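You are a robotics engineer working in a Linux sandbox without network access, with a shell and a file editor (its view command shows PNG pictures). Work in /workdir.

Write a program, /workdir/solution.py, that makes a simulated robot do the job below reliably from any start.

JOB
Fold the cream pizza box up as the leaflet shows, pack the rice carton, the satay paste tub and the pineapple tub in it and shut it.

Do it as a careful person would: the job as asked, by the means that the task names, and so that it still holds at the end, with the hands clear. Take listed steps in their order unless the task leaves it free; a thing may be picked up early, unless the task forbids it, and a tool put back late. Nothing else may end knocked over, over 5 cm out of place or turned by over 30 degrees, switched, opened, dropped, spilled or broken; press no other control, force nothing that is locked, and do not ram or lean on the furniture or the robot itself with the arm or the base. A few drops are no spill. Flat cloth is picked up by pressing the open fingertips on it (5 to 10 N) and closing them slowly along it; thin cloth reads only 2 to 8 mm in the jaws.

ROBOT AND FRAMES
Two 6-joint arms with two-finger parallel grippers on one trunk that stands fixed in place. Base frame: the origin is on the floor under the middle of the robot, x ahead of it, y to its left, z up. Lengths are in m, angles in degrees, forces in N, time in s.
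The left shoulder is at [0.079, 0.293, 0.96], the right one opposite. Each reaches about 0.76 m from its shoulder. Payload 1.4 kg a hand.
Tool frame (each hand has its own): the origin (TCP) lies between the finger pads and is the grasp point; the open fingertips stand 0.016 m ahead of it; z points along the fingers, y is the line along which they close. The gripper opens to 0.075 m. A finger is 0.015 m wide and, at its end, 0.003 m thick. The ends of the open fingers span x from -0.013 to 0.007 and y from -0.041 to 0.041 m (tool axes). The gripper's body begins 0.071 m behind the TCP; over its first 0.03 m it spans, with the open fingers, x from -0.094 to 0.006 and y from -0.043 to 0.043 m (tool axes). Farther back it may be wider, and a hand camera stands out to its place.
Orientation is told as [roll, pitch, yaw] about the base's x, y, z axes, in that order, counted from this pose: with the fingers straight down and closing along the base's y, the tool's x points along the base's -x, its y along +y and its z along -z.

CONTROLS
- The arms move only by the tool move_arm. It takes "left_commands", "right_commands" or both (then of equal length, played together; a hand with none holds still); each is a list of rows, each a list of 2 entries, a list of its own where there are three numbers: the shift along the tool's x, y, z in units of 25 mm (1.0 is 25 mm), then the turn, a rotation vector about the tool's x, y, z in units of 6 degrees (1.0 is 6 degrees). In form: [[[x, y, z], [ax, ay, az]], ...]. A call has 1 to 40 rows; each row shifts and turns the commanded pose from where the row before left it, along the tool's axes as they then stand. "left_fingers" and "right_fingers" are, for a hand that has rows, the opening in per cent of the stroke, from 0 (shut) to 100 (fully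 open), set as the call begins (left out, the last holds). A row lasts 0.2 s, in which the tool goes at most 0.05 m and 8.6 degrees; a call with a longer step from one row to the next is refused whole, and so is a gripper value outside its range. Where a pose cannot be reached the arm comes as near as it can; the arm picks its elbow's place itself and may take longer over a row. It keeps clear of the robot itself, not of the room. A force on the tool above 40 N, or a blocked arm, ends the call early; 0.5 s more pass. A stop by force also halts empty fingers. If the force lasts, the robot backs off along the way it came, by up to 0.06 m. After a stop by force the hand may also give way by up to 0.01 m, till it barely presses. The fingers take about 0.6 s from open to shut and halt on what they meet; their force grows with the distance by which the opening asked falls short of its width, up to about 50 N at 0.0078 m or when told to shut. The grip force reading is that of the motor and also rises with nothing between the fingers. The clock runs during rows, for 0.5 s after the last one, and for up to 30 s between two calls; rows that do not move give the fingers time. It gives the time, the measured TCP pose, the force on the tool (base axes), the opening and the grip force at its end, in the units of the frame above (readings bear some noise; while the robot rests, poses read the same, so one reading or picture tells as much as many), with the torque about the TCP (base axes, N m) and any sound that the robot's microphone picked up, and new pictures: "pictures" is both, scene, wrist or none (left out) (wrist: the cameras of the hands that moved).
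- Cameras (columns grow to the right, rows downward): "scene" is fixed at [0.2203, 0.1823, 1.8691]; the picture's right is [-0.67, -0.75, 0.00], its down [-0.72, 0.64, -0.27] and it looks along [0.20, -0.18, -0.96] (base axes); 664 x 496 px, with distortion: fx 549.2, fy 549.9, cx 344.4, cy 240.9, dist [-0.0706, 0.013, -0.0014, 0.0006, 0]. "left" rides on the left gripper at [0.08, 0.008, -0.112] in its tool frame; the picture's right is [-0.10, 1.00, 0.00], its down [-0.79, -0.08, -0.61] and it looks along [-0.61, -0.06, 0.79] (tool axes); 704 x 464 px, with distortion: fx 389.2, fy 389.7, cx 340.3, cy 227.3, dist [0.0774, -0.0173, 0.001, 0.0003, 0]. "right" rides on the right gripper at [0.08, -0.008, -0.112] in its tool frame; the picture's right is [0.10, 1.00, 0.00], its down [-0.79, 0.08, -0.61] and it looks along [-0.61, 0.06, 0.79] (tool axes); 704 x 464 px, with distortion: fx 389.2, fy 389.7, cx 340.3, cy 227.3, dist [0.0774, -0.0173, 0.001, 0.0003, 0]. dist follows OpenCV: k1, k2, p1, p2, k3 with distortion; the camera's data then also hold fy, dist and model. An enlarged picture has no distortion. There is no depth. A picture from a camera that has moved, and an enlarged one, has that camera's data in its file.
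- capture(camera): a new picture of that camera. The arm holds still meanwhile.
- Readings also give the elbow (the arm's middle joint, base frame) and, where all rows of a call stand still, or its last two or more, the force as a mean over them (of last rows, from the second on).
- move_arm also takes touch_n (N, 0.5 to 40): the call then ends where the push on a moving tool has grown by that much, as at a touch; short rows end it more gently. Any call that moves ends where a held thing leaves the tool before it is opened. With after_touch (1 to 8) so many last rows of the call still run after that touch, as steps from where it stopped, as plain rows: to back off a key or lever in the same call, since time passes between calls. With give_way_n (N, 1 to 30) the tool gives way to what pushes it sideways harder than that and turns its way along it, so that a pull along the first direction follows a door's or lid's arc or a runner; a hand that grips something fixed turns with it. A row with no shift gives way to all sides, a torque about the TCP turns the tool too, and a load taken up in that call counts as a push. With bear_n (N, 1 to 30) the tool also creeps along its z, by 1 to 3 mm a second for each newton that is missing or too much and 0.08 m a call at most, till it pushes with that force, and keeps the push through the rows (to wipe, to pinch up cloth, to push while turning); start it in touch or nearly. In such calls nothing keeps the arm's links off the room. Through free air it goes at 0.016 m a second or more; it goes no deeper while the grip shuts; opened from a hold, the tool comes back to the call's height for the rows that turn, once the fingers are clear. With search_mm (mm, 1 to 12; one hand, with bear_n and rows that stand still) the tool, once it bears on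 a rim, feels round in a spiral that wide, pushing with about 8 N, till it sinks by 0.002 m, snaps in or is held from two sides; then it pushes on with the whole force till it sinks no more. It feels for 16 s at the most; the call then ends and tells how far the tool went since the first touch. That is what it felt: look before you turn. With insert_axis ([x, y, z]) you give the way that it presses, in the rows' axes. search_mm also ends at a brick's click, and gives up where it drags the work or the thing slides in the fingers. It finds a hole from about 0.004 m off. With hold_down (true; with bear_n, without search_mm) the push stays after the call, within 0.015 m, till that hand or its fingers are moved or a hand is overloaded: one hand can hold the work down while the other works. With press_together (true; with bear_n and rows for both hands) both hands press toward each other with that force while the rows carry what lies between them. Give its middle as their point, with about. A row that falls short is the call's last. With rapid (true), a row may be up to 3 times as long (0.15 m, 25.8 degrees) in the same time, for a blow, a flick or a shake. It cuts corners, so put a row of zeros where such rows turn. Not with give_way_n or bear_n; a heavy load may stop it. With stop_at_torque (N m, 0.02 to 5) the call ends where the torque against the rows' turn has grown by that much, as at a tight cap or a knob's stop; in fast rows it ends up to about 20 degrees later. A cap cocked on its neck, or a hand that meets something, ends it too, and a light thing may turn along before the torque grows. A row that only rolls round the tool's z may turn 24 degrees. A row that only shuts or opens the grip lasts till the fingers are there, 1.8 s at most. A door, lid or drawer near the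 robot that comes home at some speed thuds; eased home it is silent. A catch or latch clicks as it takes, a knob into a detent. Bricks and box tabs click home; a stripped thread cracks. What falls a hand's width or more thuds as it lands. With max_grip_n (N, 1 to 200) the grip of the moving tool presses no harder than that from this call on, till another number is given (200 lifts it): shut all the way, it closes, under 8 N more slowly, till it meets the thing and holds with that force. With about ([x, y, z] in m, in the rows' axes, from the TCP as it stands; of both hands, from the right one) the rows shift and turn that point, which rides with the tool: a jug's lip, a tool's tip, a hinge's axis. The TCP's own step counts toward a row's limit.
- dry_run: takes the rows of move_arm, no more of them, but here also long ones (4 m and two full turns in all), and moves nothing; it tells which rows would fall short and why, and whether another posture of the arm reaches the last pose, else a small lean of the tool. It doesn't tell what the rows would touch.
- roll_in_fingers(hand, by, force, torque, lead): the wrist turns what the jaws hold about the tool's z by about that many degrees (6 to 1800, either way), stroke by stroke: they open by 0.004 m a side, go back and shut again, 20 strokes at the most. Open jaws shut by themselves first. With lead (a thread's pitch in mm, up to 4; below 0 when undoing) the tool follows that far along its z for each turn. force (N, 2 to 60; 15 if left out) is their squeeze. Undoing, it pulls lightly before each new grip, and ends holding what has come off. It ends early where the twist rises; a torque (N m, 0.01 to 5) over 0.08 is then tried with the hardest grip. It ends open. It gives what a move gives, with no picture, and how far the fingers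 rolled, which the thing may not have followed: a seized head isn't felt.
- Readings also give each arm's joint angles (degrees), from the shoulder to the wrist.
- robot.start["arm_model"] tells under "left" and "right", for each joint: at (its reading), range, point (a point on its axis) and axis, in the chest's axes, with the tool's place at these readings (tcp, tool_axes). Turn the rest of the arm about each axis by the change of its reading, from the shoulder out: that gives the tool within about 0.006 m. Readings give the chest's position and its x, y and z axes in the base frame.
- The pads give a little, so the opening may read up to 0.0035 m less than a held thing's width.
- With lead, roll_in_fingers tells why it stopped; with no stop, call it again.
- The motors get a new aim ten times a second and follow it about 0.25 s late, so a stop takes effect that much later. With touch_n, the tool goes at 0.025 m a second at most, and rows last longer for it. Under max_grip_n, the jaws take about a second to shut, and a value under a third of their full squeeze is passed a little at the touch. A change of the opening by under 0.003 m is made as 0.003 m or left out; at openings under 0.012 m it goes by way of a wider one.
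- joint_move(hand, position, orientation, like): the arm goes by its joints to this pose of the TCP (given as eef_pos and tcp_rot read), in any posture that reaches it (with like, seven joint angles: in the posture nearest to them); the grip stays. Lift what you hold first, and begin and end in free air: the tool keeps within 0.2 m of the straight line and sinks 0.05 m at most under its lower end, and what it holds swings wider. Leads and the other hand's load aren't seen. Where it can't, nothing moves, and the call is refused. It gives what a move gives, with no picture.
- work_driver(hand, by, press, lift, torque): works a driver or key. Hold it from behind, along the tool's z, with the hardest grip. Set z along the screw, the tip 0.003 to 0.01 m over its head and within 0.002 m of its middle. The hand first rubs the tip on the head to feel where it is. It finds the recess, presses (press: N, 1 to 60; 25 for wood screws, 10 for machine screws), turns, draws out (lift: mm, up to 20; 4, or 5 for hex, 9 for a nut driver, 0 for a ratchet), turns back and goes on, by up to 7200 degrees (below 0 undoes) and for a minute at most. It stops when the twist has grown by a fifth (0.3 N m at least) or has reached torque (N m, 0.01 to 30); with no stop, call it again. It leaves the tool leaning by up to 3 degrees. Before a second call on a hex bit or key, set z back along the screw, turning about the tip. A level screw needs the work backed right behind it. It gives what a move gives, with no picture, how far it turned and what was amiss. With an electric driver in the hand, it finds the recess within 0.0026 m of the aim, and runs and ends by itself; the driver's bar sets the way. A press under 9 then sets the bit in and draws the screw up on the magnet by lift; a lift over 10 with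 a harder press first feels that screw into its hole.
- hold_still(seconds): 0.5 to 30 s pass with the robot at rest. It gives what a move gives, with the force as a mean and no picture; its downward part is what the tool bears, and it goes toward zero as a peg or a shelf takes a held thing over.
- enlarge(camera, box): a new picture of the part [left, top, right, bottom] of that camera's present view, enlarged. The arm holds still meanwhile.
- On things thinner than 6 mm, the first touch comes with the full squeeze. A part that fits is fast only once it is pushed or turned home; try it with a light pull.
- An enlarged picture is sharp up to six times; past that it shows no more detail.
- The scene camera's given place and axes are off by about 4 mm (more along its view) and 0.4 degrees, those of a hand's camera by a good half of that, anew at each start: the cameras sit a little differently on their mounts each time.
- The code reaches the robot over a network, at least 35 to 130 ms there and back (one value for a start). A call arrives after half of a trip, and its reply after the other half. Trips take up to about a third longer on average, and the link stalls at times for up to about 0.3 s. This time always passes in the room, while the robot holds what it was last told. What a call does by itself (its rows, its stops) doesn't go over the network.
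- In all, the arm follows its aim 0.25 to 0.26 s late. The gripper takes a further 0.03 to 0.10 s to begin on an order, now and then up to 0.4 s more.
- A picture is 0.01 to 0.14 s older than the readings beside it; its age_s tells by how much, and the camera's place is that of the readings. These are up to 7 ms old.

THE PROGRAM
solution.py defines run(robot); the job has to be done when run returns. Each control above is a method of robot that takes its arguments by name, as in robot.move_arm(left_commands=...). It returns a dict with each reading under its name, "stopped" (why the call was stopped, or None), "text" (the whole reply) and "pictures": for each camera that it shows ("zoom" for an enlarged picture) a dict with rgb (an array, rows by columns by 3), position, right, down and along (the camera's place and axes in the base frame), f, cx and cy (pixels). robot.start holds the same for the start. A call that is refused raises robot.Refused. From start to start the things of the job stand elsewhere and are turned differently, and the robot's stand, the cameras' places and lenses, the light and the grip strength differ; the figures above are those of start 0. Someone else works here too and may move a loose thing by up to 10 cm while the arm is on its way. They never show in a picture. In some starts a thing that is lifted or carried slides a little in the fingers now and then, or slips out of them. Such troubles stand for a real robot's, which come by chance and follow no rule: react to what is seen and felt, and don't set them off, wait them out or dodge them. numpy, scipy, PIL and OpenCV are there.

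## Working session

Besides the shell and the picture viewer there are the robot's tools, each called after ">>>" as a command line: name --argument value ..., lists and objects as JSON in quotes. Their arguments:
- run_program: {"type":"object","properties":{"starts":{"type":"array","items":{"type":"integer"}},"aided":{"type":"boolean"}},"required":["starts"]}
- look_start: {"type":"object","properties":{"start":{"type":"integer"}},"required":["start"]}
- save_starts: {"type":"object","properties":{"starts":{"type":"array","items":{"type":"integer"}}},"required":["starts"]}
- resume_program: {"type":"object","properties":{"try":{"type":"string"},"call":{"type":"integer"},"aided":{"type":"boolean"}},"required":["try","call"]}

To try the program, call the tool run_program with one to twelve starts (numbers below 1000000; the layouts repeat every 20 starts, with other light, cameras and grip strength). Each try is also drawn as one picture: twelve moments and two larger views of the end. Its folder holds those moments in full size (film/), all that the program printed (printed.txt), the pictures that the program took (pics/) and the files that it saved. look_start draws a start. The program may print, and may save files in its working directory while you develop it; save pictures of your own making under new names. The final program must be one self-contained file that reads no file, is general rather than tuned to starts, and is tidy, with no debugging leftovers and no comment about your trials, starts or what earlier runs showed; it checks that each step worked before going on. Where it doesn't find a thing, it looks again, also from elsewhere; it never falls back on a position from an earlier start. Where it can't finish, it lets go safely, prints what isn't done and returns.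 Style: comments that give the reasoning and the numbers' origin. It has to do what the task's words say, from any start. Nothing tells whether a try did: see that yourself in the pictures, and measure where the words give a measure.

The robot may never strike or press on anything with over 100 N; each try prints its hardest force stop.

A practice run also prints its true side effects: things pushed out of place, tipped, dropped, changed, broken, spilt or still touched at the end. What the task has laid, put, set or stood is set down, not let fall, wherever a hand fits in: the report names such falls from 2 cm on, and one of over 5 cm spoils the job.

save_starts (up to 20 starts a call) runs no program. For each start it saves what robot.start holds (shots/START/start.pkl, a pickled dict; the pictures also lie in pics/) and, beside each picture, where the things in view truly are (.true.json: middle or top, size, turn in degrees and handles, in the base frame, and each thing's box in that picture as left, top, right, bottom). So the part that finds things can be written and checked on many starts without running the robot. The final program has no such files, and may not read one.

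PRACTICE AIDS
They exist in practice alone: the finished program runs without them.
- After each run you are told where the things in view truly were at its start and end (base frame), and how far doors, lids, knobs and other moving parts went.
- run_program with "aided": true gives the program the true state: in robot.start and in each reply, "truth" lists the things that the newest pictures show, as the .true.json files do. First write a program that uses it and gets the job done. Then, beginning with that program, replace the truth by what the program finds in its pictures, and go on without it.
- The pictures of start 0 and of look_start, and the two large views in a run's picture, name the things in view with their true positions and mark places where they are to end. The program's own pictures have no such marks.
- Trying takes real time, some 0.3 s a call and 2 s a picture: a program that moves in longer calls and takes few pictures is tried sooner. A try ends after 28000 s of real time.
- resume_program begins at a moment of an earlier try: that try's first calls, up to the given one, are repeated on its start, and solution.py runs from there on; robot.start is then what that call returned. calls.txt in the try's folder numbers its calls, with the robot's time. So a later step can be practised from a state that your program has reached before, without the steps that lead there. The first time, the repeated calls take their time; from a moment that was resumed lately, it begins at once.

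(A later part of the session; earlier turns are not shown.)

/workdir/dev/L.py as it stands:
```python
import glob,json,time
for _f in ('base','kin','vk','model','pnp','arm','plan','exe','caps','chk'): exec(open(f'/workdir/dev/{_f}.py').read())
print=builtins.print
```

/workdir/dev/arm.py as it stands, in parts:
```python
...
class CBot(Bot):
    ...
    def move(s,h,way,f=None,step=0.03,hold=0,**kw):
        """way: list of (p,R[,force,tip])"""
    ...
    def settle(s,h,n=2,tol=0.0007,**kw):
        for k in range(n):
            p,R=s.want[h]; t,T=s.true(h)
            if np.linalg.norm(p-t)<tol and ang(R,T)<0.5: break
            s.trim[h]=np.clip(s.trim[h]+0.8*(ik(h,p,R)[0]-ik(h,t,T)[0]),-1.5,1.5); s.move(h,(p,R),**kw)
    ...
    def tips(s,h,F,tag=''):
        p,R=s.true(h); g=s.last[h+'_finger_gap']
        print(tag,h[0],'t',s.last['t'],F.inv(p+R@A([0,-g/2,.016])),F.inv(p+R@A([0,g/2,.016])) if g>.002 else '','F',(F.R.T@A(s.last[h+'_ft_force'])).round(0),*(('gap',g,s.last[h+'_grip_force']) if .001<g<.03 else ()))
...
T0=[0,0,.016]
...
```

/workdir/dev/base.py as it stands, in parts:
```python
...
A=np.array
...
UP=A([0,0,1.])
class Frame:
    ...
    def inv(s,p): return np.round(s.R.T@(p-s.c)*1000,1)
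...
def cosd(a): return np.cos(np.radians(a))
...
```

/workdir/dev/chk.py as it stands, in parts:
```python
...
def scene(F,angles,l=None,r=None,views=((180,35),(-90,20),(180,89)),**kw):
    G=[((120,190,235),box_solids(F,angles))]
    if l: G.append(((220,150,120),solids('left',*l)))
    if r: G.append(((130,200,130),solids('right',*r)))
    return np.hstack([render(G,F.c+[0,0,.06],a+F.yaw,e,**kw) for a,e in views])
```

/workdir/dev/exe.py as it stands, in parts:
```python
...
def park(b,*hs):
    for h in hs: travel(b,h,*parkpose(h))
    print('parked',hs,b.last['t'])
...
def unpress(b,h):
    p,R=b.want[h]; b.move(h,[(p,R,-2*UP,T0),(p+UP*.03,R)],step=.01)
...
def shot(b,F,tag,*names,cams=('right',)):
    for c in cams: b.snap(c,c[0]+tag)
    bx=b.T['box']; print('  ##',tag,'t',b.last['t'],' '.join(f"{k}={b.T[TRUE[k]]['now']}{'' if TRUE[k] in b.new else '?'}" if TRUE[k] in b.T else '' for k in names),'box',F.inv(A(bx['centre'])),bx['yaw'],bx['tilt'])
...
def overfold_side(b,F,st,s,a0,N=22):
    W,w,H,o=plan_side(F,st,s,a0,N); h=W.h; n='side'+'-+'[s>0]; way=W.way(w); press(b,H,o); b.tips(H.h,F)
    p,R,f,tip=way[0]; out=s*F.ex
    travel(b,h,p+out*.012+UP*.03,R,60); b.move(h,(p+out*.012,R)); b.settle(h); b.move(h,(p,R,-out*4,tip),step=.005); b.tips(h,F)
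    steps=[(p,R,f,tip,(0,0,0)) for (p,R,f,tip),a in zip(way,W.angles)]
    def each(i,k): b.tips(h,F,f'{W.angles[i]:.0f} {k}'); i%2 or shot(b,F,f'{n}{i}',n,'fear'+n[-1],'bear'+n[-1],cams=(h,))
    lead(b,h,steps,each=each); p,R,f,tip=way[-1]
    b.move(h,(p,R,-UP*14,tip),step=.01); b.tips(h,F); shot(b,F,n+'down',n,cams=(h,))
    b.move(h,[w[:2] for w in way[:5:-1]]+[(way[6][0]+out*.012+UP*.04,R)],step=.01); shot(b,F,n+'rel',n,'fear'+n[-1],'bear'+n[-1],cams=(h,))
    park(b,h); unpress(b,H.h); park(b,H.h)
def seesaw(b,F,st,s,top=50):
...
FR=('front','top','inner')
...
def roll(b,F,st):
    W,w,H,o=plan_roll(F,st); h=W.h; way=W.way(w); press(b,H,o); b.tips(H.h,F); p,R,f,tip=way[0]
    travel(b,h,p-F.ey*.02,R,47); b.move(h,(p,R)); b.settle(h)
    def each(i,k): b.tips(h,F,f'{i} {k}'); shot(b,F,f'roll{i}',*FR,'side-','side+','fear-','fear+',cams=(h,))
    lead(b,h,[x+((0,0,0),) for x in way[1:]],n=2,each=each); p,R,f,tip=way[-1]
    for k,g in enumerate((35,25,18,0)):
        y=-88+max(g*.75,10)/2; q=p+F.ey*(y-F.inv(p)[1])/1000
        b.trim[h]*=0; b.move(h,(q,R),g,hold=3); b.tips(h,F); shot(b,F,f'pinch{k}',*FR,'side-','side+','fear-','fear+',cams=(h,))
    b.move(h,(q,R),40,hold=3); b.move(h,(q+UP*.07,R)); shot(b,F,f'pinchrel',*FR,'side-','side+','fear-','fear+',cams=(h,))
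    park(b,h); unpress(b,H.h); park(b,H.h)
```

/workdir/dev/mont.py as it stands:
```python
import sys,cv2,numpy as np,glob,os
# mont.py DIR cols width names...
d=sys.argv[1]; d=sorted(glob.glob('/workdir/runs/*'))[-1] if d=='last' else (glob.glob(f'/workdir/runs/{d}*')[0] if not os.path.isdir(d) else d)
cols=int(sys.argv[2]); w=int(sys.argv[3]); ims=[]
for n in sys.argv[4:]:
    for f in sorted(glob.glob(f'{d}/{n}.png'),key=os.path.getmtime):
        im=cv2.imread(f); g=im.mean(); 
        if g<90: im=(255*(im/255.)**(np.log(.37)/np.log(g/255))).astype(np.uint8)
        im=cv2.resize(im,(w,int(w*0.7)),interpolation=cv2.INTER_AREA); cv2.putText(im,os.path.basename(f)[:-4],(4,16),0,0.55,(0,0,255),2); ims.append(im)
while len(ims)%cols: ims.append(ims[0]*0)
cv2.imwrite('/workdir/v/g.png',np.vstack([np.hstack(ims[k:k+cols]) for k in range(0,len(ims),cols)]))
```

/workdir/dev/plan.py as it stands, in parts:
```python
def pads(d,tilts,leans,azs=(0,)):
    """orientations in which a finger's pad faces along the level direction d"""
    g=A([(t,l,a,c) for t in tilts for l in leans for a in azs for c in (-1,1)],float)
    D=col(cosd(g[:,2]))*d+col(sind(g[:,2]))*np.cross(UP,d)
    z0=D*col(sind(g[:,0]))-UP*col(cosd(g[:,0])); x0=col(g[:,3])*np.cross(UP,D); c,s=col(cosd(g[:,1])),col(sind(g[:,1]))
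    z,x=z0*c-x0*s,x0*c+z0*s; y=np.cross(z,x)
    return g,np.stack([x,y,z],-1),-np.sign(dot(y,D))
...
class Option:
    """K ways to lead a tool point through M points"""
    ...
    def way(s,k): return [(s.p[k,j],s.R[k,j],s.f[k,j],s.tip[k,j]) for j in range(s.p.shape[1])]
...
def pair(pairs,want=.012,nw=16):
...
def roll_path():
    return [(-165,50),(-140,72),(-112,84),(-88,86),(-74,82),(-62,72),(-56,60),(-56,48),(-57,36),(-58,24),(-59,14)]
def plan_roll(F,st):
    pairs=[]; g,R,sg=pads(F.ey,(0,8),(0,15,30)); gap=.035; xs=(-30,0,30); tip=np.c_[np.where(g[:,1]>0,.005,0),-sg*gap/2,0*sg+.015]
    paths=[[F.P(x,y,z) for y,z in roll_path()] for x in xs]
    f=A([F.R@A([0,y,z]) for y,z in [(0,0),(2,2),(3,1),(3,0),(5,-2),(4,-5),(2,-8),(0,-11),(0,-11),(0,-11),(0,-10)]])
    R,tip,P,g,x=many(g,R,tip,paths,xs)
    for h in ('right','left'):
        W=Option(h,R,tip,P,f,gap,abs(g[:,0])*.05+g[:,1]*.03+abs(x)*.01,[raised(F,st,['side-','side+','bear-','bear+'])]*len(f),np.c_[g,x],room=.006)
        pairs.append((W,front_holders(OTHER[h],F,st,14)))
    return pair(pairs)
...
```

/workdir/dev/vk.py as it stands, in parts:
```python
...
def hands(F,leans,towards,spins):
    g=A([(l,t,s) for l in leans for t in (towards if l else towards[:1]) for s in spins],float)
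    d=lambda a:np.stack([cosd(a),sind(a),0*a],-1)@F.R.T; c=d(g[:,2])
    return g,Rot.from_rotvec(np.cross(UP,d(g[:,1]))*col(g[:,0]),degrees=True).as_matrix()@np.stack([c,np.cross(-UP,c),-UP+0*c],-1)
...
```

```bash
cd /workdir; dev/lg | tail -22; python3 dev/mont.py last 3 600 rroll4 rroll8 rpinch0 rpinch3 rpinchrel zend
```

```text
7 1 r t 575.9 [ -1.3 -92.2  19.1] [ -1.1 -56.6  19.2] F [1. 2. 4.]
  ## roll7 t 575.9 front=90.7 top=98.5 inner=39.7 side-=91.7 side+=91.0 fear-=93.2 fear+=92.8 box [0. 0. 1.] -3.0 0
8 1 r t 577.7 [ -2.6 -93.8   8.2] [ -2.6 -58.1   7.9] F [1. 3. 1.]
  ## roll8 t 577.7 front=90.5 top=98.1 inner=49.8 side-=91.7 side+=91.0 fear-=92.1 fear+=91.0 box [0. 0. 1.] -3.0 0
9 1 r t 579.5 [ -2.7 -93.8   2.1] [ -2.8 -58.1   2. ] F [-1.  2.  1.]
  ## roll9 t 579.5 front=90.1 top=97.8 inner=50.1 side-=91.7 side+=90.9 fear-=91.3 fear+=89.7 box [0. 0. 1.] -3.0 0
   >> stopped in row 4 (right hand): the held thing left the tool; the commanded pose is now the measured one
STOP stopped in row 4 (right hand): the held thing left the tool; the commanded pose is now the measured one
 r t 582.7 [ -1.8 -88.8   7.4] [ -1.8 -63.4   7.3] F [ 0.  0. -2.] gap 0.0254 3.8
  ## pinch0 t 582.7 front=88.6 top=97.3 inner=60.7 side-=91.7 side+=90.8 fear-=89.6 fear+=89.5 box [ 0.1 -1.   4. ] -3.0 1
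   >> stopped in row 4 (right hand): the held thing left the tool; the commanded pose is now the measured one
STOP stopped in row 4 (right hand): the held thing left the tool; the commanded pose is now the measured one
 r t 586.3 [ -1.6 -88.7  10.5] [ -1.6 -71.   10.4] F [0. 1. 0.] gap 0.0177 2.0
  ## pinch1 t 586.3 front=88.7 top=77.4 inner=90.9 side-=90.3 side+=88.8 fear-=89.5 fear+=89.5 box [1.  0.1 2. ] -3.0 0
 r t 587.9 [ -1.3 -87.4  10.9] [ -1.3 -73.1  10.8] F [ 1.  0. -1.] gap 0.0143 9.0
  ## pinch2 t 587.9 front=89.3 top=72.2 inner=99.8 side-=90.0 side+=88.2 fear-=89.6 fear+=89.5 box [-0.1  1.   2. ] -3.0 0
 r t 589.5 [ -1.5 -86.5  11. ] [ -1.5 -77.7  10.9] F [-0.  0.  0.] gap 0.0088 23.2
  ## pinch3 t 589.5 front=89.9 top=71.7 inner=108.4 side-=90.0 side+=88.3 fear-=89.6 fear+=89.6 box [-0.1  2.   2. ] -3.0 0
  ## pinchrel t 592.5 front=52.8 top=55.1 inner=57.2 side-=89.9 side+=84.0 fear-=89.5 fear+=83.2 box [-0.5 -9.   1. ] -3.0 0
parked ('right',) 597.7
parked ('left',) 605.5
  ##  {'front': 52.8, 'top': 55.1, 'inner': 57.2, 'side-': 89.9, 'side+': 84.0, 'fear-': 89.5, 'fear+': 83.2, 'bear-': 91.4, 'bear+': 92.4} unseen ['side-', 'side+', 'fear-', 'fear+'] [0.384, 0.025, 0
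```

View /workdir/v/g.png

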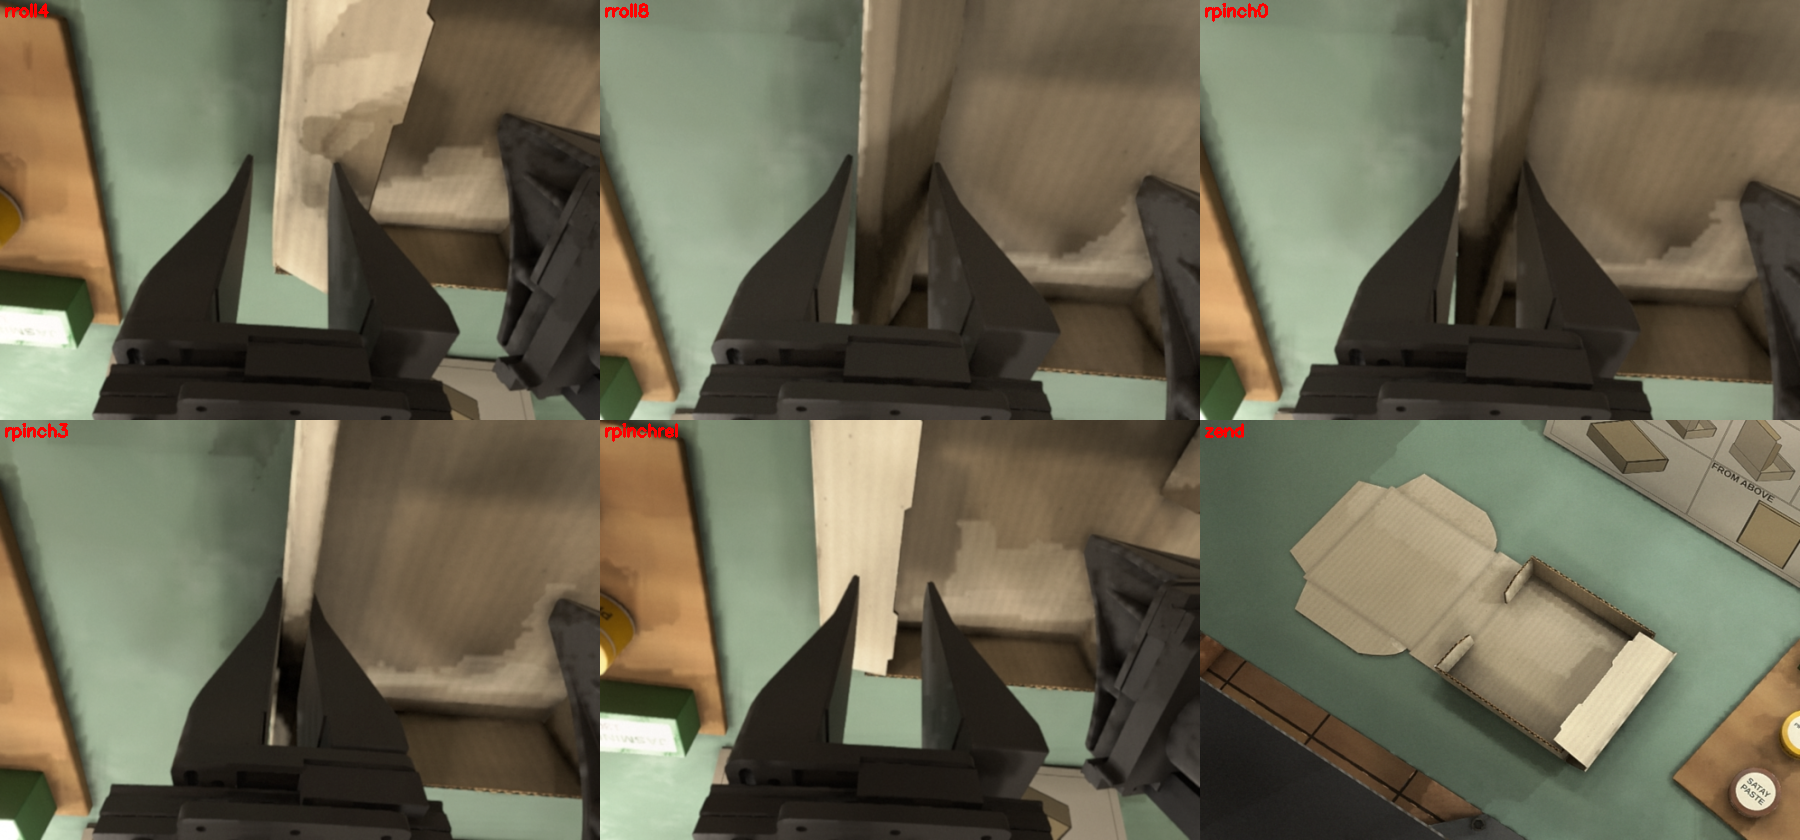

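```bash
cd /workdir; python3 - <<'E'
s=open('/workdir/dev/exe.py').read()
i=s.index("    for k,g in enumerate((35,25,18,0)):"); j=s.index("    b.move(h,(q,R),40,hold=3)")
s=s[:i]+'''    b.trim[h]*=0; q=p+F.ey*(-82-F.inv(p)[1])/1000+UP*.006
    b.move(h,(q+F.ey*.004,R),24,hold=3); b.tips(h,F); shot(b,F,'pinch0',*FR,cams=(h,))
    for k,N in enumerate((8,13,18,25)):
        b.move(h,(q,R),17,hold=3); b.move(h,(q+UP*.004,R),hold=1); b.move(h,(q+UP*.004,R),0,hold=8,max_grip_n=N); b.tips(h,F); shot(b,F,f'pinch{N}',*FR,cams=(h,))
        for D in (15,25,34):
            b.move(h,(q,R,-UP*D,T0),hold=3,step=.01); b.tips(h,F); shot(b,F,f'pinch{N}_{D}',*FR,cams=(h,))
        b.move(h,(q,R),step=.02)
'''+s[j:]
open('/workdir/dev/exe.py','w').write(s)
E
dev/mk e25
```

```text
(no output)
```

>>> resume_program --try "044_start14" --call 398 --aided true

```text
start 14: the program crashed; ended at 605 s after 61 calls; force stops 1, the hardest at 40 N; side effects: kit box is still touched; kit box front is still touched; kit box inner is still touched; picture: runs/046_start14/film.png
truly, at the start (base frame, m): cream pizza box middle [0.385, 0.036, 0.742], turned -4.0 degrees; rice carton middle [0.541, -0.269, 0.764], turned -99.0 degrees; cream pizza box inside top [0.385, 0.038, 0.743], turned -4.0 degrees; satay paste tub middle [0.37, -0.243, 0.765], turned -99.0 degrees; pineapple tub middle [0.454, -0.256, 0.765], turned -99.0 degrees; cream pizza box left side middle [0.281, 0.043, 0.742], turned to -0.0 degrees (shut 90.0, open 0.0); cream pizza box left back ear middle [0.288, 0.151, 0.742], turned to -0.0 degrees (shut 90.0, open 0.0); rice kit board middle [0.454, -0.256, 0.744], turned -99.0 degrees; cream pizza box back wall middle [0.392, 0.145,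 0.742], turned to -0.0 degrees (shut 90.0, open 0.0); cream pizza box inner wall middle [0.374, -0.124, 0.742], turned to 0.0 degrees (shut 90.0, open 0.0); cream pizza box wall top middle [0.376, -0.099, 0.742], turned to 0.0 degrees (shut 90.0, open 0.0); cream pizza box left front ear middle [0.274, -0.069, 0.742], turned to -0.0 degrees (shut 90.0, open 0.0); cream pizza box front wall middle [0.377, -0.073, 0.742], turned to -0.0 degrees (shut 90.0, open 0.0); cream pizza box right side middle [0.489, 0.029, 0.742], turned to -0.0 degrees (shut 90.0, open 0.0); cream pizza box left lid wing middle [0.305, 0.258, 0.741], turned to 0.0 degrees (shut 90.0, open 0.0); cream pizza box right back ear middle [0.496, 0.137, 0.742], turned to -0.0 degrees (shut 90.0, open 0.0)
truly, at the end (base frame, m): cream pizza box middle [0.385, 0.034, 0.742], turned -3.0 degrees; rice carton middle [0.541, -0.269, 0.764], turned -99.0 degrees; cream pizza box inside top [0.385, 0.035, 0.744], turned -3.0 degrees; satay paste tub middle [0.37, -0.243, 0.765], turned -99.0 degrees; pineapple tub middle [0.454, -0.256, 0.765], turned -99.0 degrees; cream pizza box front wall middle [0.381, -0.053, 0.765], turned to 89.9 degrees (shut 90.0, open 0.0); cream pizza box inner wall middle [0.382, -0.047, 0.767], turned to 108.8 degrees (shut 90.0, open 0.0); cream pizza box wall top middle [0.381, -0.049, 0.788], turned to 71.4 degrees (shut 90.0, open 0.0); cream pizza box left front ear middle [0.328, -0.047, 0.765], turned to 89.6 degrees (shut 90.0, open 0.0); cream pizza box right front ear middle [0.435, -0.052, 0.765], turned to 89.6 degrees (shut 90.0, open 0.0); cream pizza box left back ear middle [0.333, 0.119, 0.765], turned to 91.4 degrees (shut 90.0, open 0.0); cream pizza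 box back wall middle [0.39, 0.143, 0.742], turned to 0.4 degrees (shut 90.0, open 0.0); cream pizza box right back ear middle [0.446, 0.113, 0.765], turned to 92.5 degrees (shut 90.0, open 0.0); cream pizza box left side middle [0.304, 0.037, 0.765], turned to 90.0 degrees (shut 90.0, open 0.0); cream pizza box right side middle [0.467, 0.03, 0.764], turned to 88.4 degrees (shut 90.0, open 0.0); cream pizza box lid middle [0.395, 0.247, 0.742], turned to -0.4 degrees (shut 90.0, open 0.0)
truly, parts that move: cream pizza box left side turns from 90 (shut) to 0 (open) degrees: -0 at the start, -0 to 91.8 on the way, 90 at the end; cream pizza box left back ear turns from 90 (shut) to 0 (open) degrees: -0 at the start, -0 to 91.9 on the way, 91.4 at the end; cream pizza box back wall turns from 90 (shut) to 0 (open) degrees: -0 at the start, -0 to 3.5 on the way, 0.4 at the end; cream pizza box inner wall turns from 90 (shut) to 0 (open) degrees: 0 at the start, 0 to 108.8 on the way, 108.8 at the end; cream pizza box wall top turns from 90 (shut) to 0 (open) degrees: 0 at the start, -0.1 to 97.5 on the way, 71.4 at the end; cream pizza box left front ear turns from 90 (shut) to 0 (open) degrees: -0 at the start, -0 to 115.5 on the way, 89.6 at the end; cream pizza box front wall turns from 90 (shut) to 0 (open) degrees: -0 at the start, -0 to 92.6 on the way, 89.9 at the end; cream pizza box right side turns from 90 (shut) to 0 (open) degrees: -0 at the start, -0 to 91.5 on the way, 88.4 at the end
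Traceback (most recent call last):
  File "solution.py", line 640, in run
    F,s=look(b); roll(b,F,st); look(b); b.zoom(F.P(0,60,0),.25,'zend')
                 ~~~~^^^^^^^^
  File "solution.py", line 634, in roll
    b.move(h,(q,R,-UP*D,T0),hold=3,step=.01); b.tips(h,F); shot(b,F,f'pinch{N}_{D}',*FR,cams=(h,))
    ~~~~~~^^^^^^^^^^^^^^^^^^^^^^^^^^^^^^^^^^
  File "solution.py", line 360, in move
    if 'other arm' in r['text'] or r['stopped'] and 'touch_n' not in kw: raise SystemError('short')
                                                                         ^^^^^^^^^^^^^^^^^^^^^^^^^^
SystemError: short
```

```bash
cd /workdir; dev/lg | tail -n +23
```

```text
  ## roll9 t 578.8 front=89.9 top=97.5 inner=56.8 side-=91.6 side+=90.6 fear-=91.4 fear+=90.1 box [0. 0. 1.] -3.0 0
 r t 580.6 [ -2.9 -88.4   5.1] [ -2.9 -69.2   5. ] F [ 1.  0. -4.] gap 0.0192 9.3
  ## pinch0 t 580.6 front=88.6 top=80.4 inner=86.2 box [ 0.1 -1.   2. ] -3.0 1
   >> stopped in row 3 (right hand): the held thing left the tool; the commanded pose is now the measured one
STOP stopped in row 3 (right hand): the held thing left the tool; the commanded pose is now the measured one
 r t 587.0 [ -1.8 -88.9  14.1] [ -1.8 -76.8  14. ] F [ 1. -0. -0.] gap 0.0121 4.7
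  ## pinch8 t 587.0 front=89.5 top=70.1 inner=105.7 box [ 0.1 -1.   6. ] -3.0 3
 r t 589.4 [ -3.6 -93.3   2.4] [ -3.6 -81.    2.2] F [-0.  0.  7.] gap 0.0123 5.4
  ## pinch8_15 t 589.4 front=89.6 top=70.1 inner=105.9 box [-1.8 -4.1  1. ] -3.0 0
 r t 591.4 [ -3.6 -93.5   0.1] [ -3.6 -81.2  -0.2] F [-1.  0. 16.] gap 0.0123 5.8
  ## pinch8_25 t 591.4 front=89.6 top=70.1 inner=105.9 box [-1.8 -4.1  1. ] -3.0 0
 r t 593.4 [ -3.9 -93.9  -1. ] [ -3.9 -81.6  -1.4] F [-0.  0. 25.] gap 0.0123 6.2
  ## pinch8_34 t 593.4 front=89.6 top=70.1 inner=106.0 box [-1.8 -4.1  1. ] -3.0 0
 r t 601.0 [ -1.  -87.4  22.3] [ -1.  -77.3  22.3] F [1. 0. 1.] gap 0.0101 7.9
  ## pinch13 t 601.0 front=89.7 top=69.8 inner=107.5 box [1.  0.1 3. ] -3.0 1
 r t 603.4 [ -0.9 -89.4  15.2] [ -0.9 -79.1  15.2] F [ 1. -1. 10.] gap 0.0103 8.9
  ## pinch13_15 t 603.4 front=89.7 top=69.9 inner=107.6 box [0. 0. 1.] -3.0 0
   >> stops so far: 1, the hardest at 40 N
   >> stopped in row 5 (right hand): the force on the tool passed its limit at 40 N (the readings are from after the stop); the commanded pose is now the measured one
STOP stopped in row 5 (right hand): the force on the tool passed its limit at 40 N (the readings are from after the stop); the commanded pose is now the measured one
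    ~~~~~~^^^^^^^^^^^^^^^^^^^^^^^^^^^^^^^^^^
  File "solution.py", line 360, in move
    if 'other arm' in r['text'] or r['stopped'] and 'touch_n' not in kw: raise SystemError('short')
                                                                         ^^^^^^^^^^^^^^^^^^^^^^^^^^
SystemError: short
```

```bash
cd /workdir; python3 - <<'E'
s=open('/workdir/dev/plan.py').read()
s=s.replace("g,R,sg=pads(F.ey,(0,8),(0,15,30)); gap=.035; xs=(-30,0,30)","g,R,sg=pads(F.ey,(0,8),(30,)); gap=.035; xs=(-40,)")
s+='''
def plan_tuck(F,st,h,p,R,N=24):
    W=Option(h,R[None],T0,(p+R@T0)[None],(0,0,0),.012,A([0.]),[],margin=0)
    g,Rs=hands(F,(0,15,30,45),range(0,360,30),range(0,360,20)); xs=(-60,-40,40,55,68); n=len(g)
    P=np.repeat(A([F.P(x,-80,50) for x in xs]),n,0)[:,None]; lab=np.c_[np.repeat(xs,n),np.tile(g,(len(xs),1))]
    H=Option(OTHER[h],np.tile(Rs,(len(xs),1,1)),T0,P,-N*UP,0,lab[:,1]*.02+abs(lab[:,0])*.02+abs(cosd(lab[:,3])),[],lab)
    return pair([(W,H)])
'''
open('/workdir/dev/plan.py','w').write(s)
s=open('/workdir/dev/exe.py').read()
i=s.index("    b.trim[h]*=0; q=p+F.ey*(-82"); j=s.index("    b.move(h,(q,R),40,hold=3)")
s=s[:i]+'''    b.trim[h]*=0; q=p+F.ey*(-82-F.inv(p)[1])/1000
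    b.move(h,(q+F.ey*.004,R),24,hold=3); b.move(h,(q,R),0,hold=5); b.tips(h,F); shot(b,F,'pinch0',*FR,cams=(h,))
    _,_,Z,o=plan_tuck(F,st,h,q,R); zp,zR,zf,zt=Z.way(o)[0]; k=Z.h; unpress(b,k)
    b.move(k,[(b.want[k][0]+UP*.05,b.want[k][1]),(zp+UP*.03+F.ey*.04,zR),(zp+UP*.015,zR)]); b.settle(k); b.move(k,[(zp,zR)],step=.004)
    for D in (6,12,18,24):
        b.move(k,(zp,zR,-UP*D,zt),step=.01,hold=2); b.tips(k,F); shot(b,F,f'tuck{D}',*FR,cams=(h,))
    for g in (8,12,16,20,26):
        b.move(h,(q,R),g,hold=3); b.tips(h,F); shot(b,F,f'relax{g}',*FR,cams=(h,))
    b.move(k,[(zp,zR),(zp+UP*.03,zR),(zp+UP*.06+F.ey*.08,zR)]); shot(b,F,f'untuck',*FR,cams=(h,))
'''+s[j:].replace("park(b,h); unpress(b,H.h); park(b,H.h)","park(b,h); park(b,H.h)")
open('/workdir/dev/exe.py','w').write(s)
E
cat > /tmp/t.py <<'E'
exec(open('/workdir/dev/L.py').read())
F=Frame([.385,.035],-3); st={'side-':83.9,'side+':75.8,'fear-':91.2,'fear+':83.1,'bear-':91.9,'bear+':93.0,'front':41}
W,w,H,o=plan_roll(F,st); p,R=W.way(w)[-1][:2]; q=p+F.ey*(-82-F.inv(p)[1])/1000
_,_,Z,o=plan_tuck(F,st,W.h,q,R)
st.update(front=90,top=90,inner=90); l=Z.way(o)[0][:2]+(0,); r=(q,R,.01)
cv2.imwrite('/workdir/v/g.png',scene(F,st,*((l,r) if H.h=='left' else (r,l))))
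E
python3 /tmp/t.py; dev/mk e25
```

```text
Traceback (most recent call last):
  File "/tmp/t.py", line 3, in <module>
    W,w,H,o=plan_roll(F,st); p,R=W.way(w)[-1][:2]; q=p+F.ey*(-82-F.inv(p)[1])/1000
            ~~~~~~~~~^^^^^^
  File "<string>", line 140, in plan_roll
  File "<string>", line 46, in pair
SystemError: no plan right [4, 2, 2, 0, 0] | left [2700, 1350, 1121, 1088, 384] | left [4, 2, 2, 1, 1] | right [2700, 948, 692, 677, 203]
```

View /workdir/v/g.png

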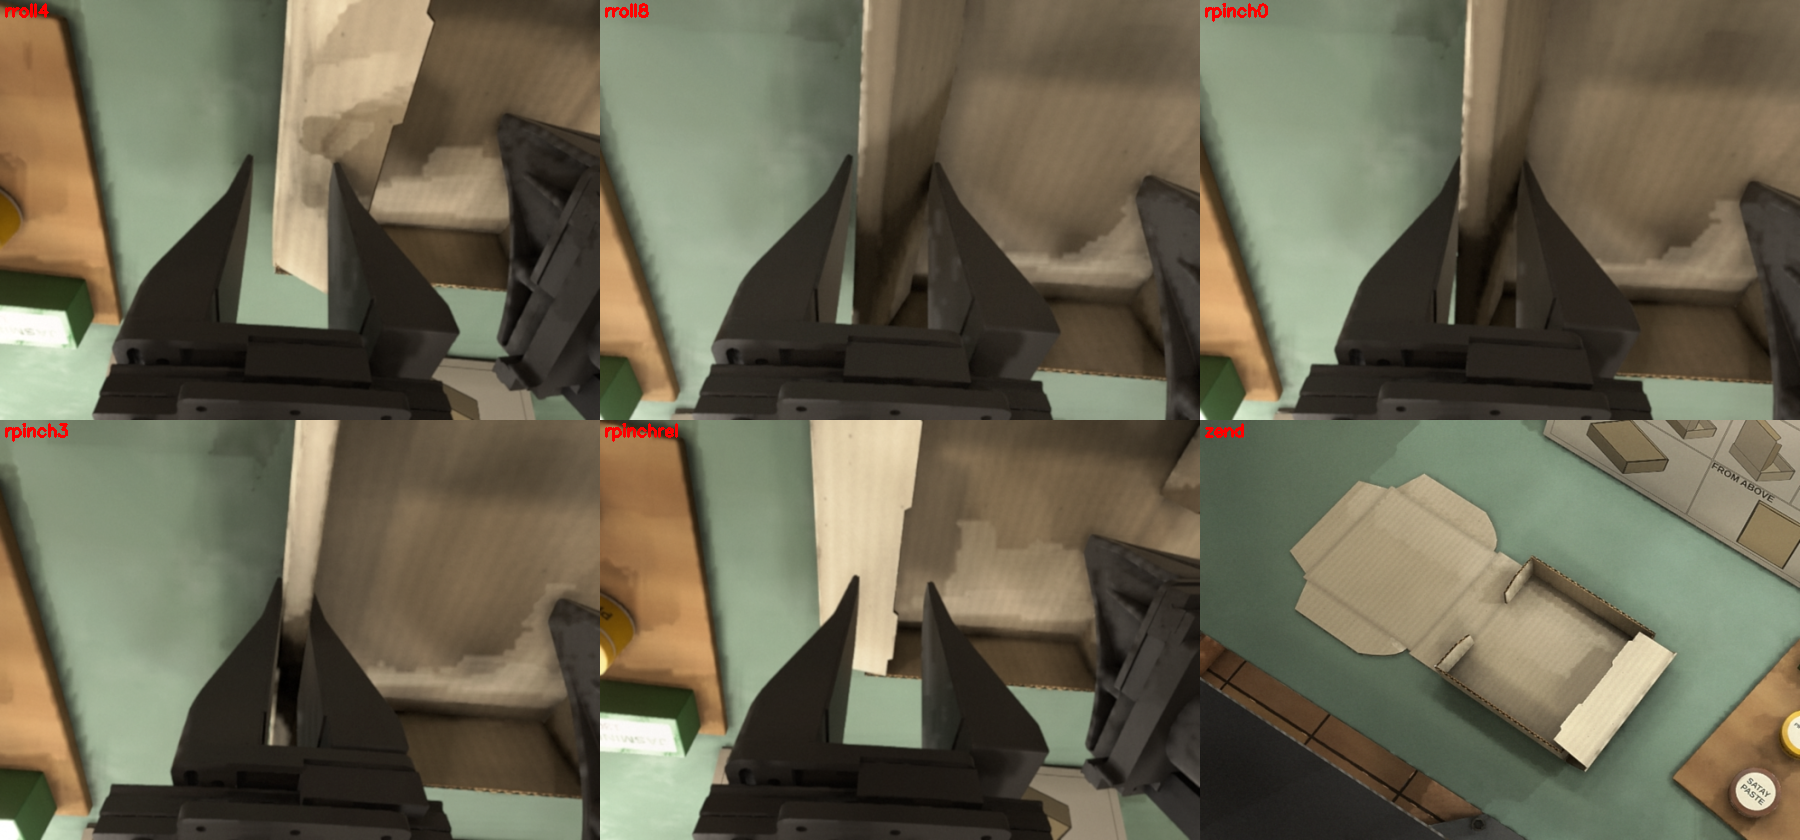

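```bash
cd /workdir; sed -i 's/g,R,sg=pads(F.ey,(0,8),(30,)); gap=.035; xs=(-40,)/g,R,sg=pads(F.ey,(8,),(15,)); gap=.035; xs=(-35,)/' dev/plan.py; python3 /tmp/t.py; dev/mk e25
```

```text
PLAN right [  8.  15.   0.   1. -35.] cost 2.6 m 47 off 47 | hold left [  0.  45.   0.   0. 180.] cost 1.2 m 41 off 31 | apart 20
PLAN right 0 cost 0.0 m 60 off 0 | hold left [-60.  45. 210. 100.] cost 5.5 m 23 off 107 | apart 1
```

```bash
cd /workdir; sed -i 's/g,R,sg=pads(F.ey,(8,),(15,)); gap=.035; xs=(-35,)/g,R,sg=pads(F.ey,(0,),(-25,)); gap=.035; xs=(-55,)/' dev/plan.py; python3 - <<'E'
s=open('/workdir/dev/exe.py').read()
i=s.index("    _,_,Z,o=plan_tuck"); j=s.index("    b.move(h,(q,R),40,hold=3)")
s=s[:i]+'''    for g in (17,0,12,15,18,22,28):
        b.move(h,(q,R,-UP*22,(-.07,0,-.05)),g,hold=5,step=.01); b.tips(h,F); shot(b,F,f'relax{g}',*FR,cams=(h,))
'''+s[j:].replace("park(b,h); park(b,H.h)","park(b,h); unpress(b,H.h); park(b,H.h)")
s=s.replace("b.move(h,(q+F.ey*.004,R),24,hold=3); b.move(h,(q,R),0,hold=5); b.tips(h,F)","b.move(h,(q+F.ey*.004,R,-UP*8,(-.07,0,-.05)),24,hold=3); b.tips(h,F)")
open('/workdir/dev/exe.py','w').write(s)
E
cat > /tmp/t.py <<'E'
exec(open('/workdir/dev/L.py').read())
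F=Frame([.385,.035],-3); st={'side-':83.9,'side+':75.8,'fear-':91.2,'fear+':83.1,'bear-':91.9,'bear+':93.0,'front':41}
W,w,H,o=plan_roll(F,st); p,R=W.way(w)[-1][:2]; q=p+F.ey*(-82-F.inv(p)[1])/1000
st.update(front=90,top=90,inner=90); l=H.way(o)[0][:2]+(0,); r=(q,R,.01)
cv2.imwrite('/workdir/v/g.png',scene(F,st,*((l,r) if H.h=='left' else (r,l))))
E
python3 /tmp/t.py; dev/mk e25
```

```text
PLAN right [  0. -25.   0.   1. -55.] cost 3.1 m 8 off 41 | hold left [-35.  20.  15.  90. 180.] cost 1.7 m 60 off 33 | apart 14
```

>>> resume_program --try "044_start14" --call 398 --aided true

```text
start 14: the program ran to its end; ended at 613 s after 69 calls; force stops 0; side effects: none; picture: runs/047_start14/film.png
truly, at the start (base frame, m): cream pizza box middle [0.385, 0.036, 0.742], turned -4.0 degrees; rice carton middle [0.541, -0.269, 0.764], turned -99.0 degrees; cream pizza box inside top [0.385, 0.038, 0.743], turned -4.0 degrees; satay paste tub middle [0.37, -0.243, 0.765], turned -99.0 degrees; pineapple tub middle [0.454, -0.256, 0.765], turned -99.0 degrees; cream pizza box left side middle [0.281, 0.043, 0.742], turned to -0.0 degrees (shut 90.0, open 0.0); cream pizza box left back ear middle [0.288, 0.151, 0.742], turned to -0.0 degrees (shut 90.0, open 0.0); rice kit board middle [0.454, -0.256, 0.744], turned -99.0 degrees; cream pizza box back wall middle [0.392, 0.145, 0.742], turned to -0.0 degrees (shut 90.0, open 0.0); cream pizza box inner wall middle [0.374, -0.124, 0.742], turned to 0.0 degrees (shut 90.0, open 0.0); cream pizza box wall top middle [0.376, -0.099, 0.742], turned to 0.0 degrees (shut 90.0, open 0.0); cream pizza box left front ear middle [0.274, -0.069, 0.742], turned to -0.0 degrees (shut 90.0, open 0.0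); cream pizza box front wall middle [0.377, -0.073, 0.742], turned to -0.0 degrees (shut 90.0, open 0.0); cream pizza box right side middle [0.489, 0.029, 0.742], turned to -0.0 degrees (shut 90.0, open 0.0); cream pizza box left lid wing middle [0.305, 0.258, 0.741], turned to 0.0 degrees (shut 90.0, open 0.0); cream pizza box right back ear middle [0.496, 0.137, 0.742], turned to -0.0 degrees (shut 90.0, open 0.0)
truly, at the end (base frame, m): cream pizza box middle [0.384, 0.034, 0.741], turned -4.0 degrees; rice carton middle [0.541, -0.269, 0.764], turned -99.0 degrees; cream pizza box inside top [0.384, 0.035, 0.743], turned -4.0 degrees; satay paste tub middle [0.37, -0.243, 0.765], turned -99.0 degrees; pineapple tub middle [0.454, -0.256, 0.765], turned -99.0 degrees; cream pizza box lid flap middle [0.404, 0.346, 0.742], turned to 0.1 degrees (shut 90.0, open 0.0); cream pizza box left lid wing middle [0.303, 0.255, 0.742], turned to 1.0 degrees (shut 90.0, open 0.0); cream pizza box lid middle [0.397, 0.246, 0.742], turned to -0.6 degrees (shut 90.0, open 0.0); rice kit board middle [0.454, -0.256, 0.744], turned -99.0 degrees; cream pizza box right lid wing middle [0.492, 0.243, 0.742], turned to 0.9 degrees (shut 90.0, open 0.0); cream pizza box left back ear middle [0.333, 0.119, 0.764], turned to 91.8 degrees (shut 90.0, open 0.0); cream pizza box back wall middle [0.391, 0.143, 0.742], turned to 0.4 degrees (shut 90.0, open 0.0); cream pizza box inner wall middle [0.377, -0.067, 0.803], turned to 10.3 degrees (shut 90.0, open 0.0); cream pizza box wall top middle [0.376, -0.079, 0.781], turned to 55.1 degrees (shut 90.0, open 0.0); cream pizza box right back ear middle [0.448, 0.111, 0.767], turned to 92.9 degrees (shut 90.0, open 0.0); cream pizza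 box front wall middle [0.377, -0.067, 0.76], turned to 52.9 degrees (shut 90.0, open 0.0)
truly, parts that move: cream pizza box left side turns from 90 (shut) to 0 (open) degrees: -0 at the start, -0 to 91.8 on the way, 90 at the end; cream pizza box left back ear turns from 90 (shut) to 0 (open) degrees: -0 at the start, -0 to 91.9 on the way, 91.8 at the end; cream pizza box back wall turns from 90 (shut) to 0 (open) degrees: -0 at the start, -0 to 0.5 on the way, 0.4 at the end; cream pizza box inner wall turns from 90 (shut) to 0 (open) degrees: 0 at the start, 0 to 24.9 on the way, 10.3 at the end; cream pizza box wall top turns from 90 (shut) to 0 (open) degrees: 0 at the start, -0.1 to 95 on the way, 55.1 at the end; cream pizza box left front ear turns from 90 (shut) to 0 (open) degrees: -0 at the start, -0 to 121.7 on the way, 91.3 at the end; cream pizza box front wall turns from 90 (shut) to 0 (open) degrees: -0 at the start, -0 to 93.6 on the way, 52.9 at the end; cream pizza box right side turns from 90 (shut) to 0 (open) degrees: -0 at the start, -0 to 91.8 on the way, 82.8 at the end
```

```bash
cd /workdir; dev/lg | tail -n +12
```

```text
4 1 r t 570.4 [-52.5 -93.4  65.9] [-52.4 -58.   66. ] F [ 2. -0.  4.]
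  ## roll4 t 570.4 front=93.6 top=44.1 inner=13.0 side-=81.5 side+=77.0 fear-=121.0 fear+=105.7 box [0. 0. 1.] -3.0 0
5 1 r t 572.4 [-52.6 -92.   54. ] [-52.7 -56.6  53.7] F [ 1. -2.  7.]
  ## roll5 t 572.4 front=92.3 top=66.1 inner=13.1 side-=83.0 side+=83.1 fear-=111.0 fear+=110.6 box [0. 0. 1.] -3.0 0
6 1 r t 574.5 [-52.4 -92.6  42.8] [-52.5 -57.   42.5] F [ 2. -0. 12.]
  ## roll6 t 574.5 front=91.3 top=86.5 inner=14.0 side-=91.8 side+=91.7 fear-=108.6 fear+=108.0 box [0. 0. 1.] -3.0 0
7 1 r t 576.3 [-52.2 -92.6  42. ] [-52.2 -57.1  41.7] F [ 2. -0. 16.]
  ## roll7 t 576.3 front=91.3 top=86.7 inner=14.2 side-=91.8 side+=91.7 fear-=108.1 fear+=107.7 box [0. 0. 1.] -3.0 0
8 1 r t 578.2 [-52.7 -92.9  41. ] [-52.6 -57.3  41.2] F [ 3.  0. 18.]
  ## roll8 t 578.2 front=91.2 top=86.7 inner=14.6 side-=91.8 side+=91.7 fear-=107.5 fear+=107.3 box [0. 0. 1.] -3.0 0
9 1 r t 580.0 [-53.6 -92.5  39.7] [-52.8 -57.1  40.6] F [ 4. -1. 20.]
  ## roll9 t 580.0 front=91.2 top=86.7 inner=15.3 side-=91.8 side+=91.8 fear-=106.9 fear+=106.8 box [0. 0. 1.] -3.0 0
 r t 582.1 [-54.8 -86.   42. ] [-54.  -65.1  43. ] F [ 5. -3. 17.] gap 0.0209 15.9
  ## pinch0 t 582.1 front=91.2 top=81.8 inner=24.9 box [0. 0. 1.] -3.0 0
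 r t 584.9 [-58.2 -87.1  41.4] [-57.3 -71.8  42.1] F [ 8. -2. 29.] gap 0.0153 12.9
  ## relax17 t 584.9 front=91.1 top=85.2 inner=19.5 box [0. 0. 1.] -3.0 0
 r t 587.1 [-60.6 -82.3  44.3]  F [ 7. -2. 30.]
  ## relax0 t 587.1 front=90.9 top=88.7 inner=8.6 box [-1.  -0.1  1. ] -3.0 0
 r t 589.2 [-61.5 -86.6  44.4] [-60.7 -76.6  44.8] F [ 8. -2. 29.] gap 0.01 0.1
  ## relax12 t 589.2 front=85.4 top=88.6 inner=8.6 box [-1.  -0.1  1. ] -3.0 0
 r t 591.2 [-61.6 -91.   43.9] [-60.8 -79.8  44.1] F [ 9. -3. 29.] gap 0.0112 0.0
  ## relax15 t 591.2 front=79.1 top=94.3 inner=9.9 box [-1.  -0.1  1. ] -3.0 0
 r t 593.2 [-62.2 -92.7  43.7] [-61.2 -79.   43.9] F [ 8. -2. 29.] gap 0.0138 0.1
  ## relax18 t 593.2 front=77.6 top=95.0 inner=10.1 box [-1.  -0.1  1. ] -4.0 0
 r t 595.2 [-63.1 -94.   43.4] [-61.8 -77.7  43.7] F [ 9. -2. 28.] gap 0.0164 0.0
  ## relax22 t 595.2 front=77.0 top=94.8 inner=10.7 box [-1.  -0.1  1. ] -4.0 0
 r t 597.6 [-64.2 -96.6  42.5] [-62.5 -75.1  42.8] F [ 8. -1. 26.] gap 0.0216 0.6
  ## relax28 t 597.6 front=76.7 top=88.6 inner=22.1 box [-1.  -0.1  1. ] -4.0 0
  ## pinchrel t 600.8 front=66.4 top=62.5 inner=10.9 side-=90.0 side+=82.9 fear-=91.3 fear+=85.2 box [-1.  -0.1  1. ] -4.0 0
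parked ('right',) 605.9
parked ('left',) 612.8
  ##  {'front': 52.9, 'top': 55.1, 'inner': 10.3, 'side-': 90.0, 'side+': 82.8, 'fear-': 91.3, 'fear+': 83.2, 'bear-': 91.8, 'bear+': 92.9} unseen ['side-', 'side+', 'fear-', 'fear+'] [0.384, 0.034, 0
```

```bash
cd /workdir; python3 - <<'E'
s=open('/workdir/dev/plan.py').read()
s=s.replace("(-62,72),(-56,60),(-56,48),(-57,36),(-58,24),(-59,14)]","(-62,72),(-55,65),(-61,62),(-58,53),(-57,44),(-57,34),(-58,24),(-59,16)]")
s=s.replace("[(0,0),(2,2),(3,1),(3,0),(5,-2),(4,-5),(2,-8),(0,-11),(0,-11),(0,-11),(0,-10)]","[(0,0),(2,2),(3,1),(3,0),(5,-2),(4,-5),(3,-6),(0,-6),(0,-9),(0,-11),(0,-9),(0,-7),(0,-6)]")
open('/workdir/dev/plan.py','w').write(s)
E
dev/mk e25
```

```text
(no output)
```

>>> resume_program --try "044_start14" --call 398 --aided true

```text
start 14: the program ran to its end; ended at 614 s after 73 calls; force stops 0; side effects: none; picture: runs/048_start14/film.png
truly, at the start (base frame, m): cream pizza box middle [0.385, 0.036, 0.742], turned -4.0 degrees; rice carton middle [0.541, -0.269, 0.764], turned -99.0 degrees; cream pizza box inside top [0.385, 0.038, 0.743], turned -4.0 degrees; satay paste tub middle [0.37, -0.243, 0.765], turned -99.0 degrees; pineapple tub middle [0.454, -0.256, 0.765], turned -99.0 degrees; cream pizza box left side middle [0.281, 0.043, 0.742], turned to -0.0 degrees (shut 90.0, open 0.0); cream pizza box left back ear middle [0.288, 0.151, 0.742], turned to -0.0 degrees (shut 90.0, open 0.0); rice kit board middle [0.454, -0.256, 0.744], turned -99.0 degrees; cream pizza box back wall middle [0.392, 0.145, 0.742], turned to -0.0 degrees (shut 90.0, open 0.0); cream pizza box inner wall middle [0.374, -0.124, 0.742], turned to 0.0 degrees (shut 90.0, open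 0.0); cream pizza box wall top middle [0.376, -0.099, 0.742], turned to 0.0 degrees (shut 90.0, open 0.0); cream pizza box left front ear middle [0.274, -0.069, 0.742], turned to -0.0 degrees (shut 90.0, open 0.0); cream pizza box front wall middle [0.377, -0.073, 0.742], turned to -0.0 degrees (shut 90.0, open 0.0); cream pizza box right side middle [0.489, 0.029, 0.742], turned to -0.0 degrees (shut 90.0, open 0.0); cream pizza box left lid wing middle [0.305, 0.258, 0.741], turned to 0.0 degrees (shut 90.0, open 0.0); cream pizza box right back ear middle [0.496, 0.137, 0.742], turned to -0.0 degrees (shut 90.0, open 0.0)
truly, at the end (base frame, m): cream pizza box middle [0.385, 0.033, 0.741], turned -3.0 degrees; rice carton middle [0.541, -0.269, 0.764], turned -99.0 degrees; cream pizza box inside top [0.385, 0.035, 0.743], turned -3.0 degrees; satay paste tub middle [0.37, -0.243, 0.765], turned -99.0 degrees; pineapple tub middle [0.454, -0.256, 0.765], turned -99.0 degrees; cream pizza box lid flap middle [0.402, 0.346, 0.742], turned to 0.1 degrees (shut 90.0, open 0.0); cream pizza box left lid wing middle [0.302, 0.255, 0.742], turned to 1.0 degrees (shut 90.0, open 0.0); cream pizza box lid middle [0.396, 0.246, 0.742], turned to -0.7 degrees (shut 90.0, open 0.0); rice kit board middle [0.454, -0.256, 0.744], turned -99.0 degrees; cream pizza box right lid wing middle [0.491, 0.244, 0.742], turned to 0.9 degrees (shut 90.0, open 0.0); cream pizza box left back ear middle [0.333, 0.119, 0.764], turned to 91.8 degrees (shut 90.0, open 0.0); cream pizza box back wall middle [0.391, 0.143, 0.742], turned to 0.6 degrees (shut 90.0, open 0.0); cream pizza box wall top middle [0.378, -0.079, 0.781], turned to 57.0 degrees (shut 90.0, open 0.0); cream pizza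 box right back ear middle [0.448, 0.112, 0.767], turned to 92.9 degrees (shut 90.0, open 0.0); cream pizza box inner wall middle [0.38, -0.059, 0.796], turned to 35.6 degrees (shut 90.0, open 0.0); cream pizza box front wall middle [0.379, -0.067, 0.76], turned to 53.1 degrees (shut 90.0, open 0.0)
truly, parts that move: cream pizza box left side turns from 90 (shut) to 0 (open) degrees: -0 at the start, -0 to 91.7 on the way, 90 at the end; cream pizza box left back ear turns from 90 (shut) to 0 (open) degrees: -0 at the start, -0 to 91.9 on the way, 91.8 at the end; cream pizza box back wall turns from 90 (shut) to 0 (open) degrees: -0 at the start, -0 to 0.6 on the way, 0.6 at the end; cream pizza box inner wall turns from 90 (shut) to 0 (open) degrees: 0 at the start, 0 to 64.1 on the way, 35.6 at the end; cream pizza box wall top turns from 90 (shut) to 0 (open) degrees: 0 at the start, -0.1 to 98.8 on the way, 57 at the end; cream pizza box left front ear turns from 90 (shut) to 0 (open) degrees: -0 at the start, -0 to 118.8 on the way, 89.4 at the end; cream pizza box front wall turns from 90 (shut) to 0 (open) degrees: -0 at the start, -0 to 93 on the way, 53.1 at the end; cream pizza box right side turns from 90 (shut) to 0 (open) degrees: -0 at the start, -0 to 91.7 on the way, 82.8 at the end
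```

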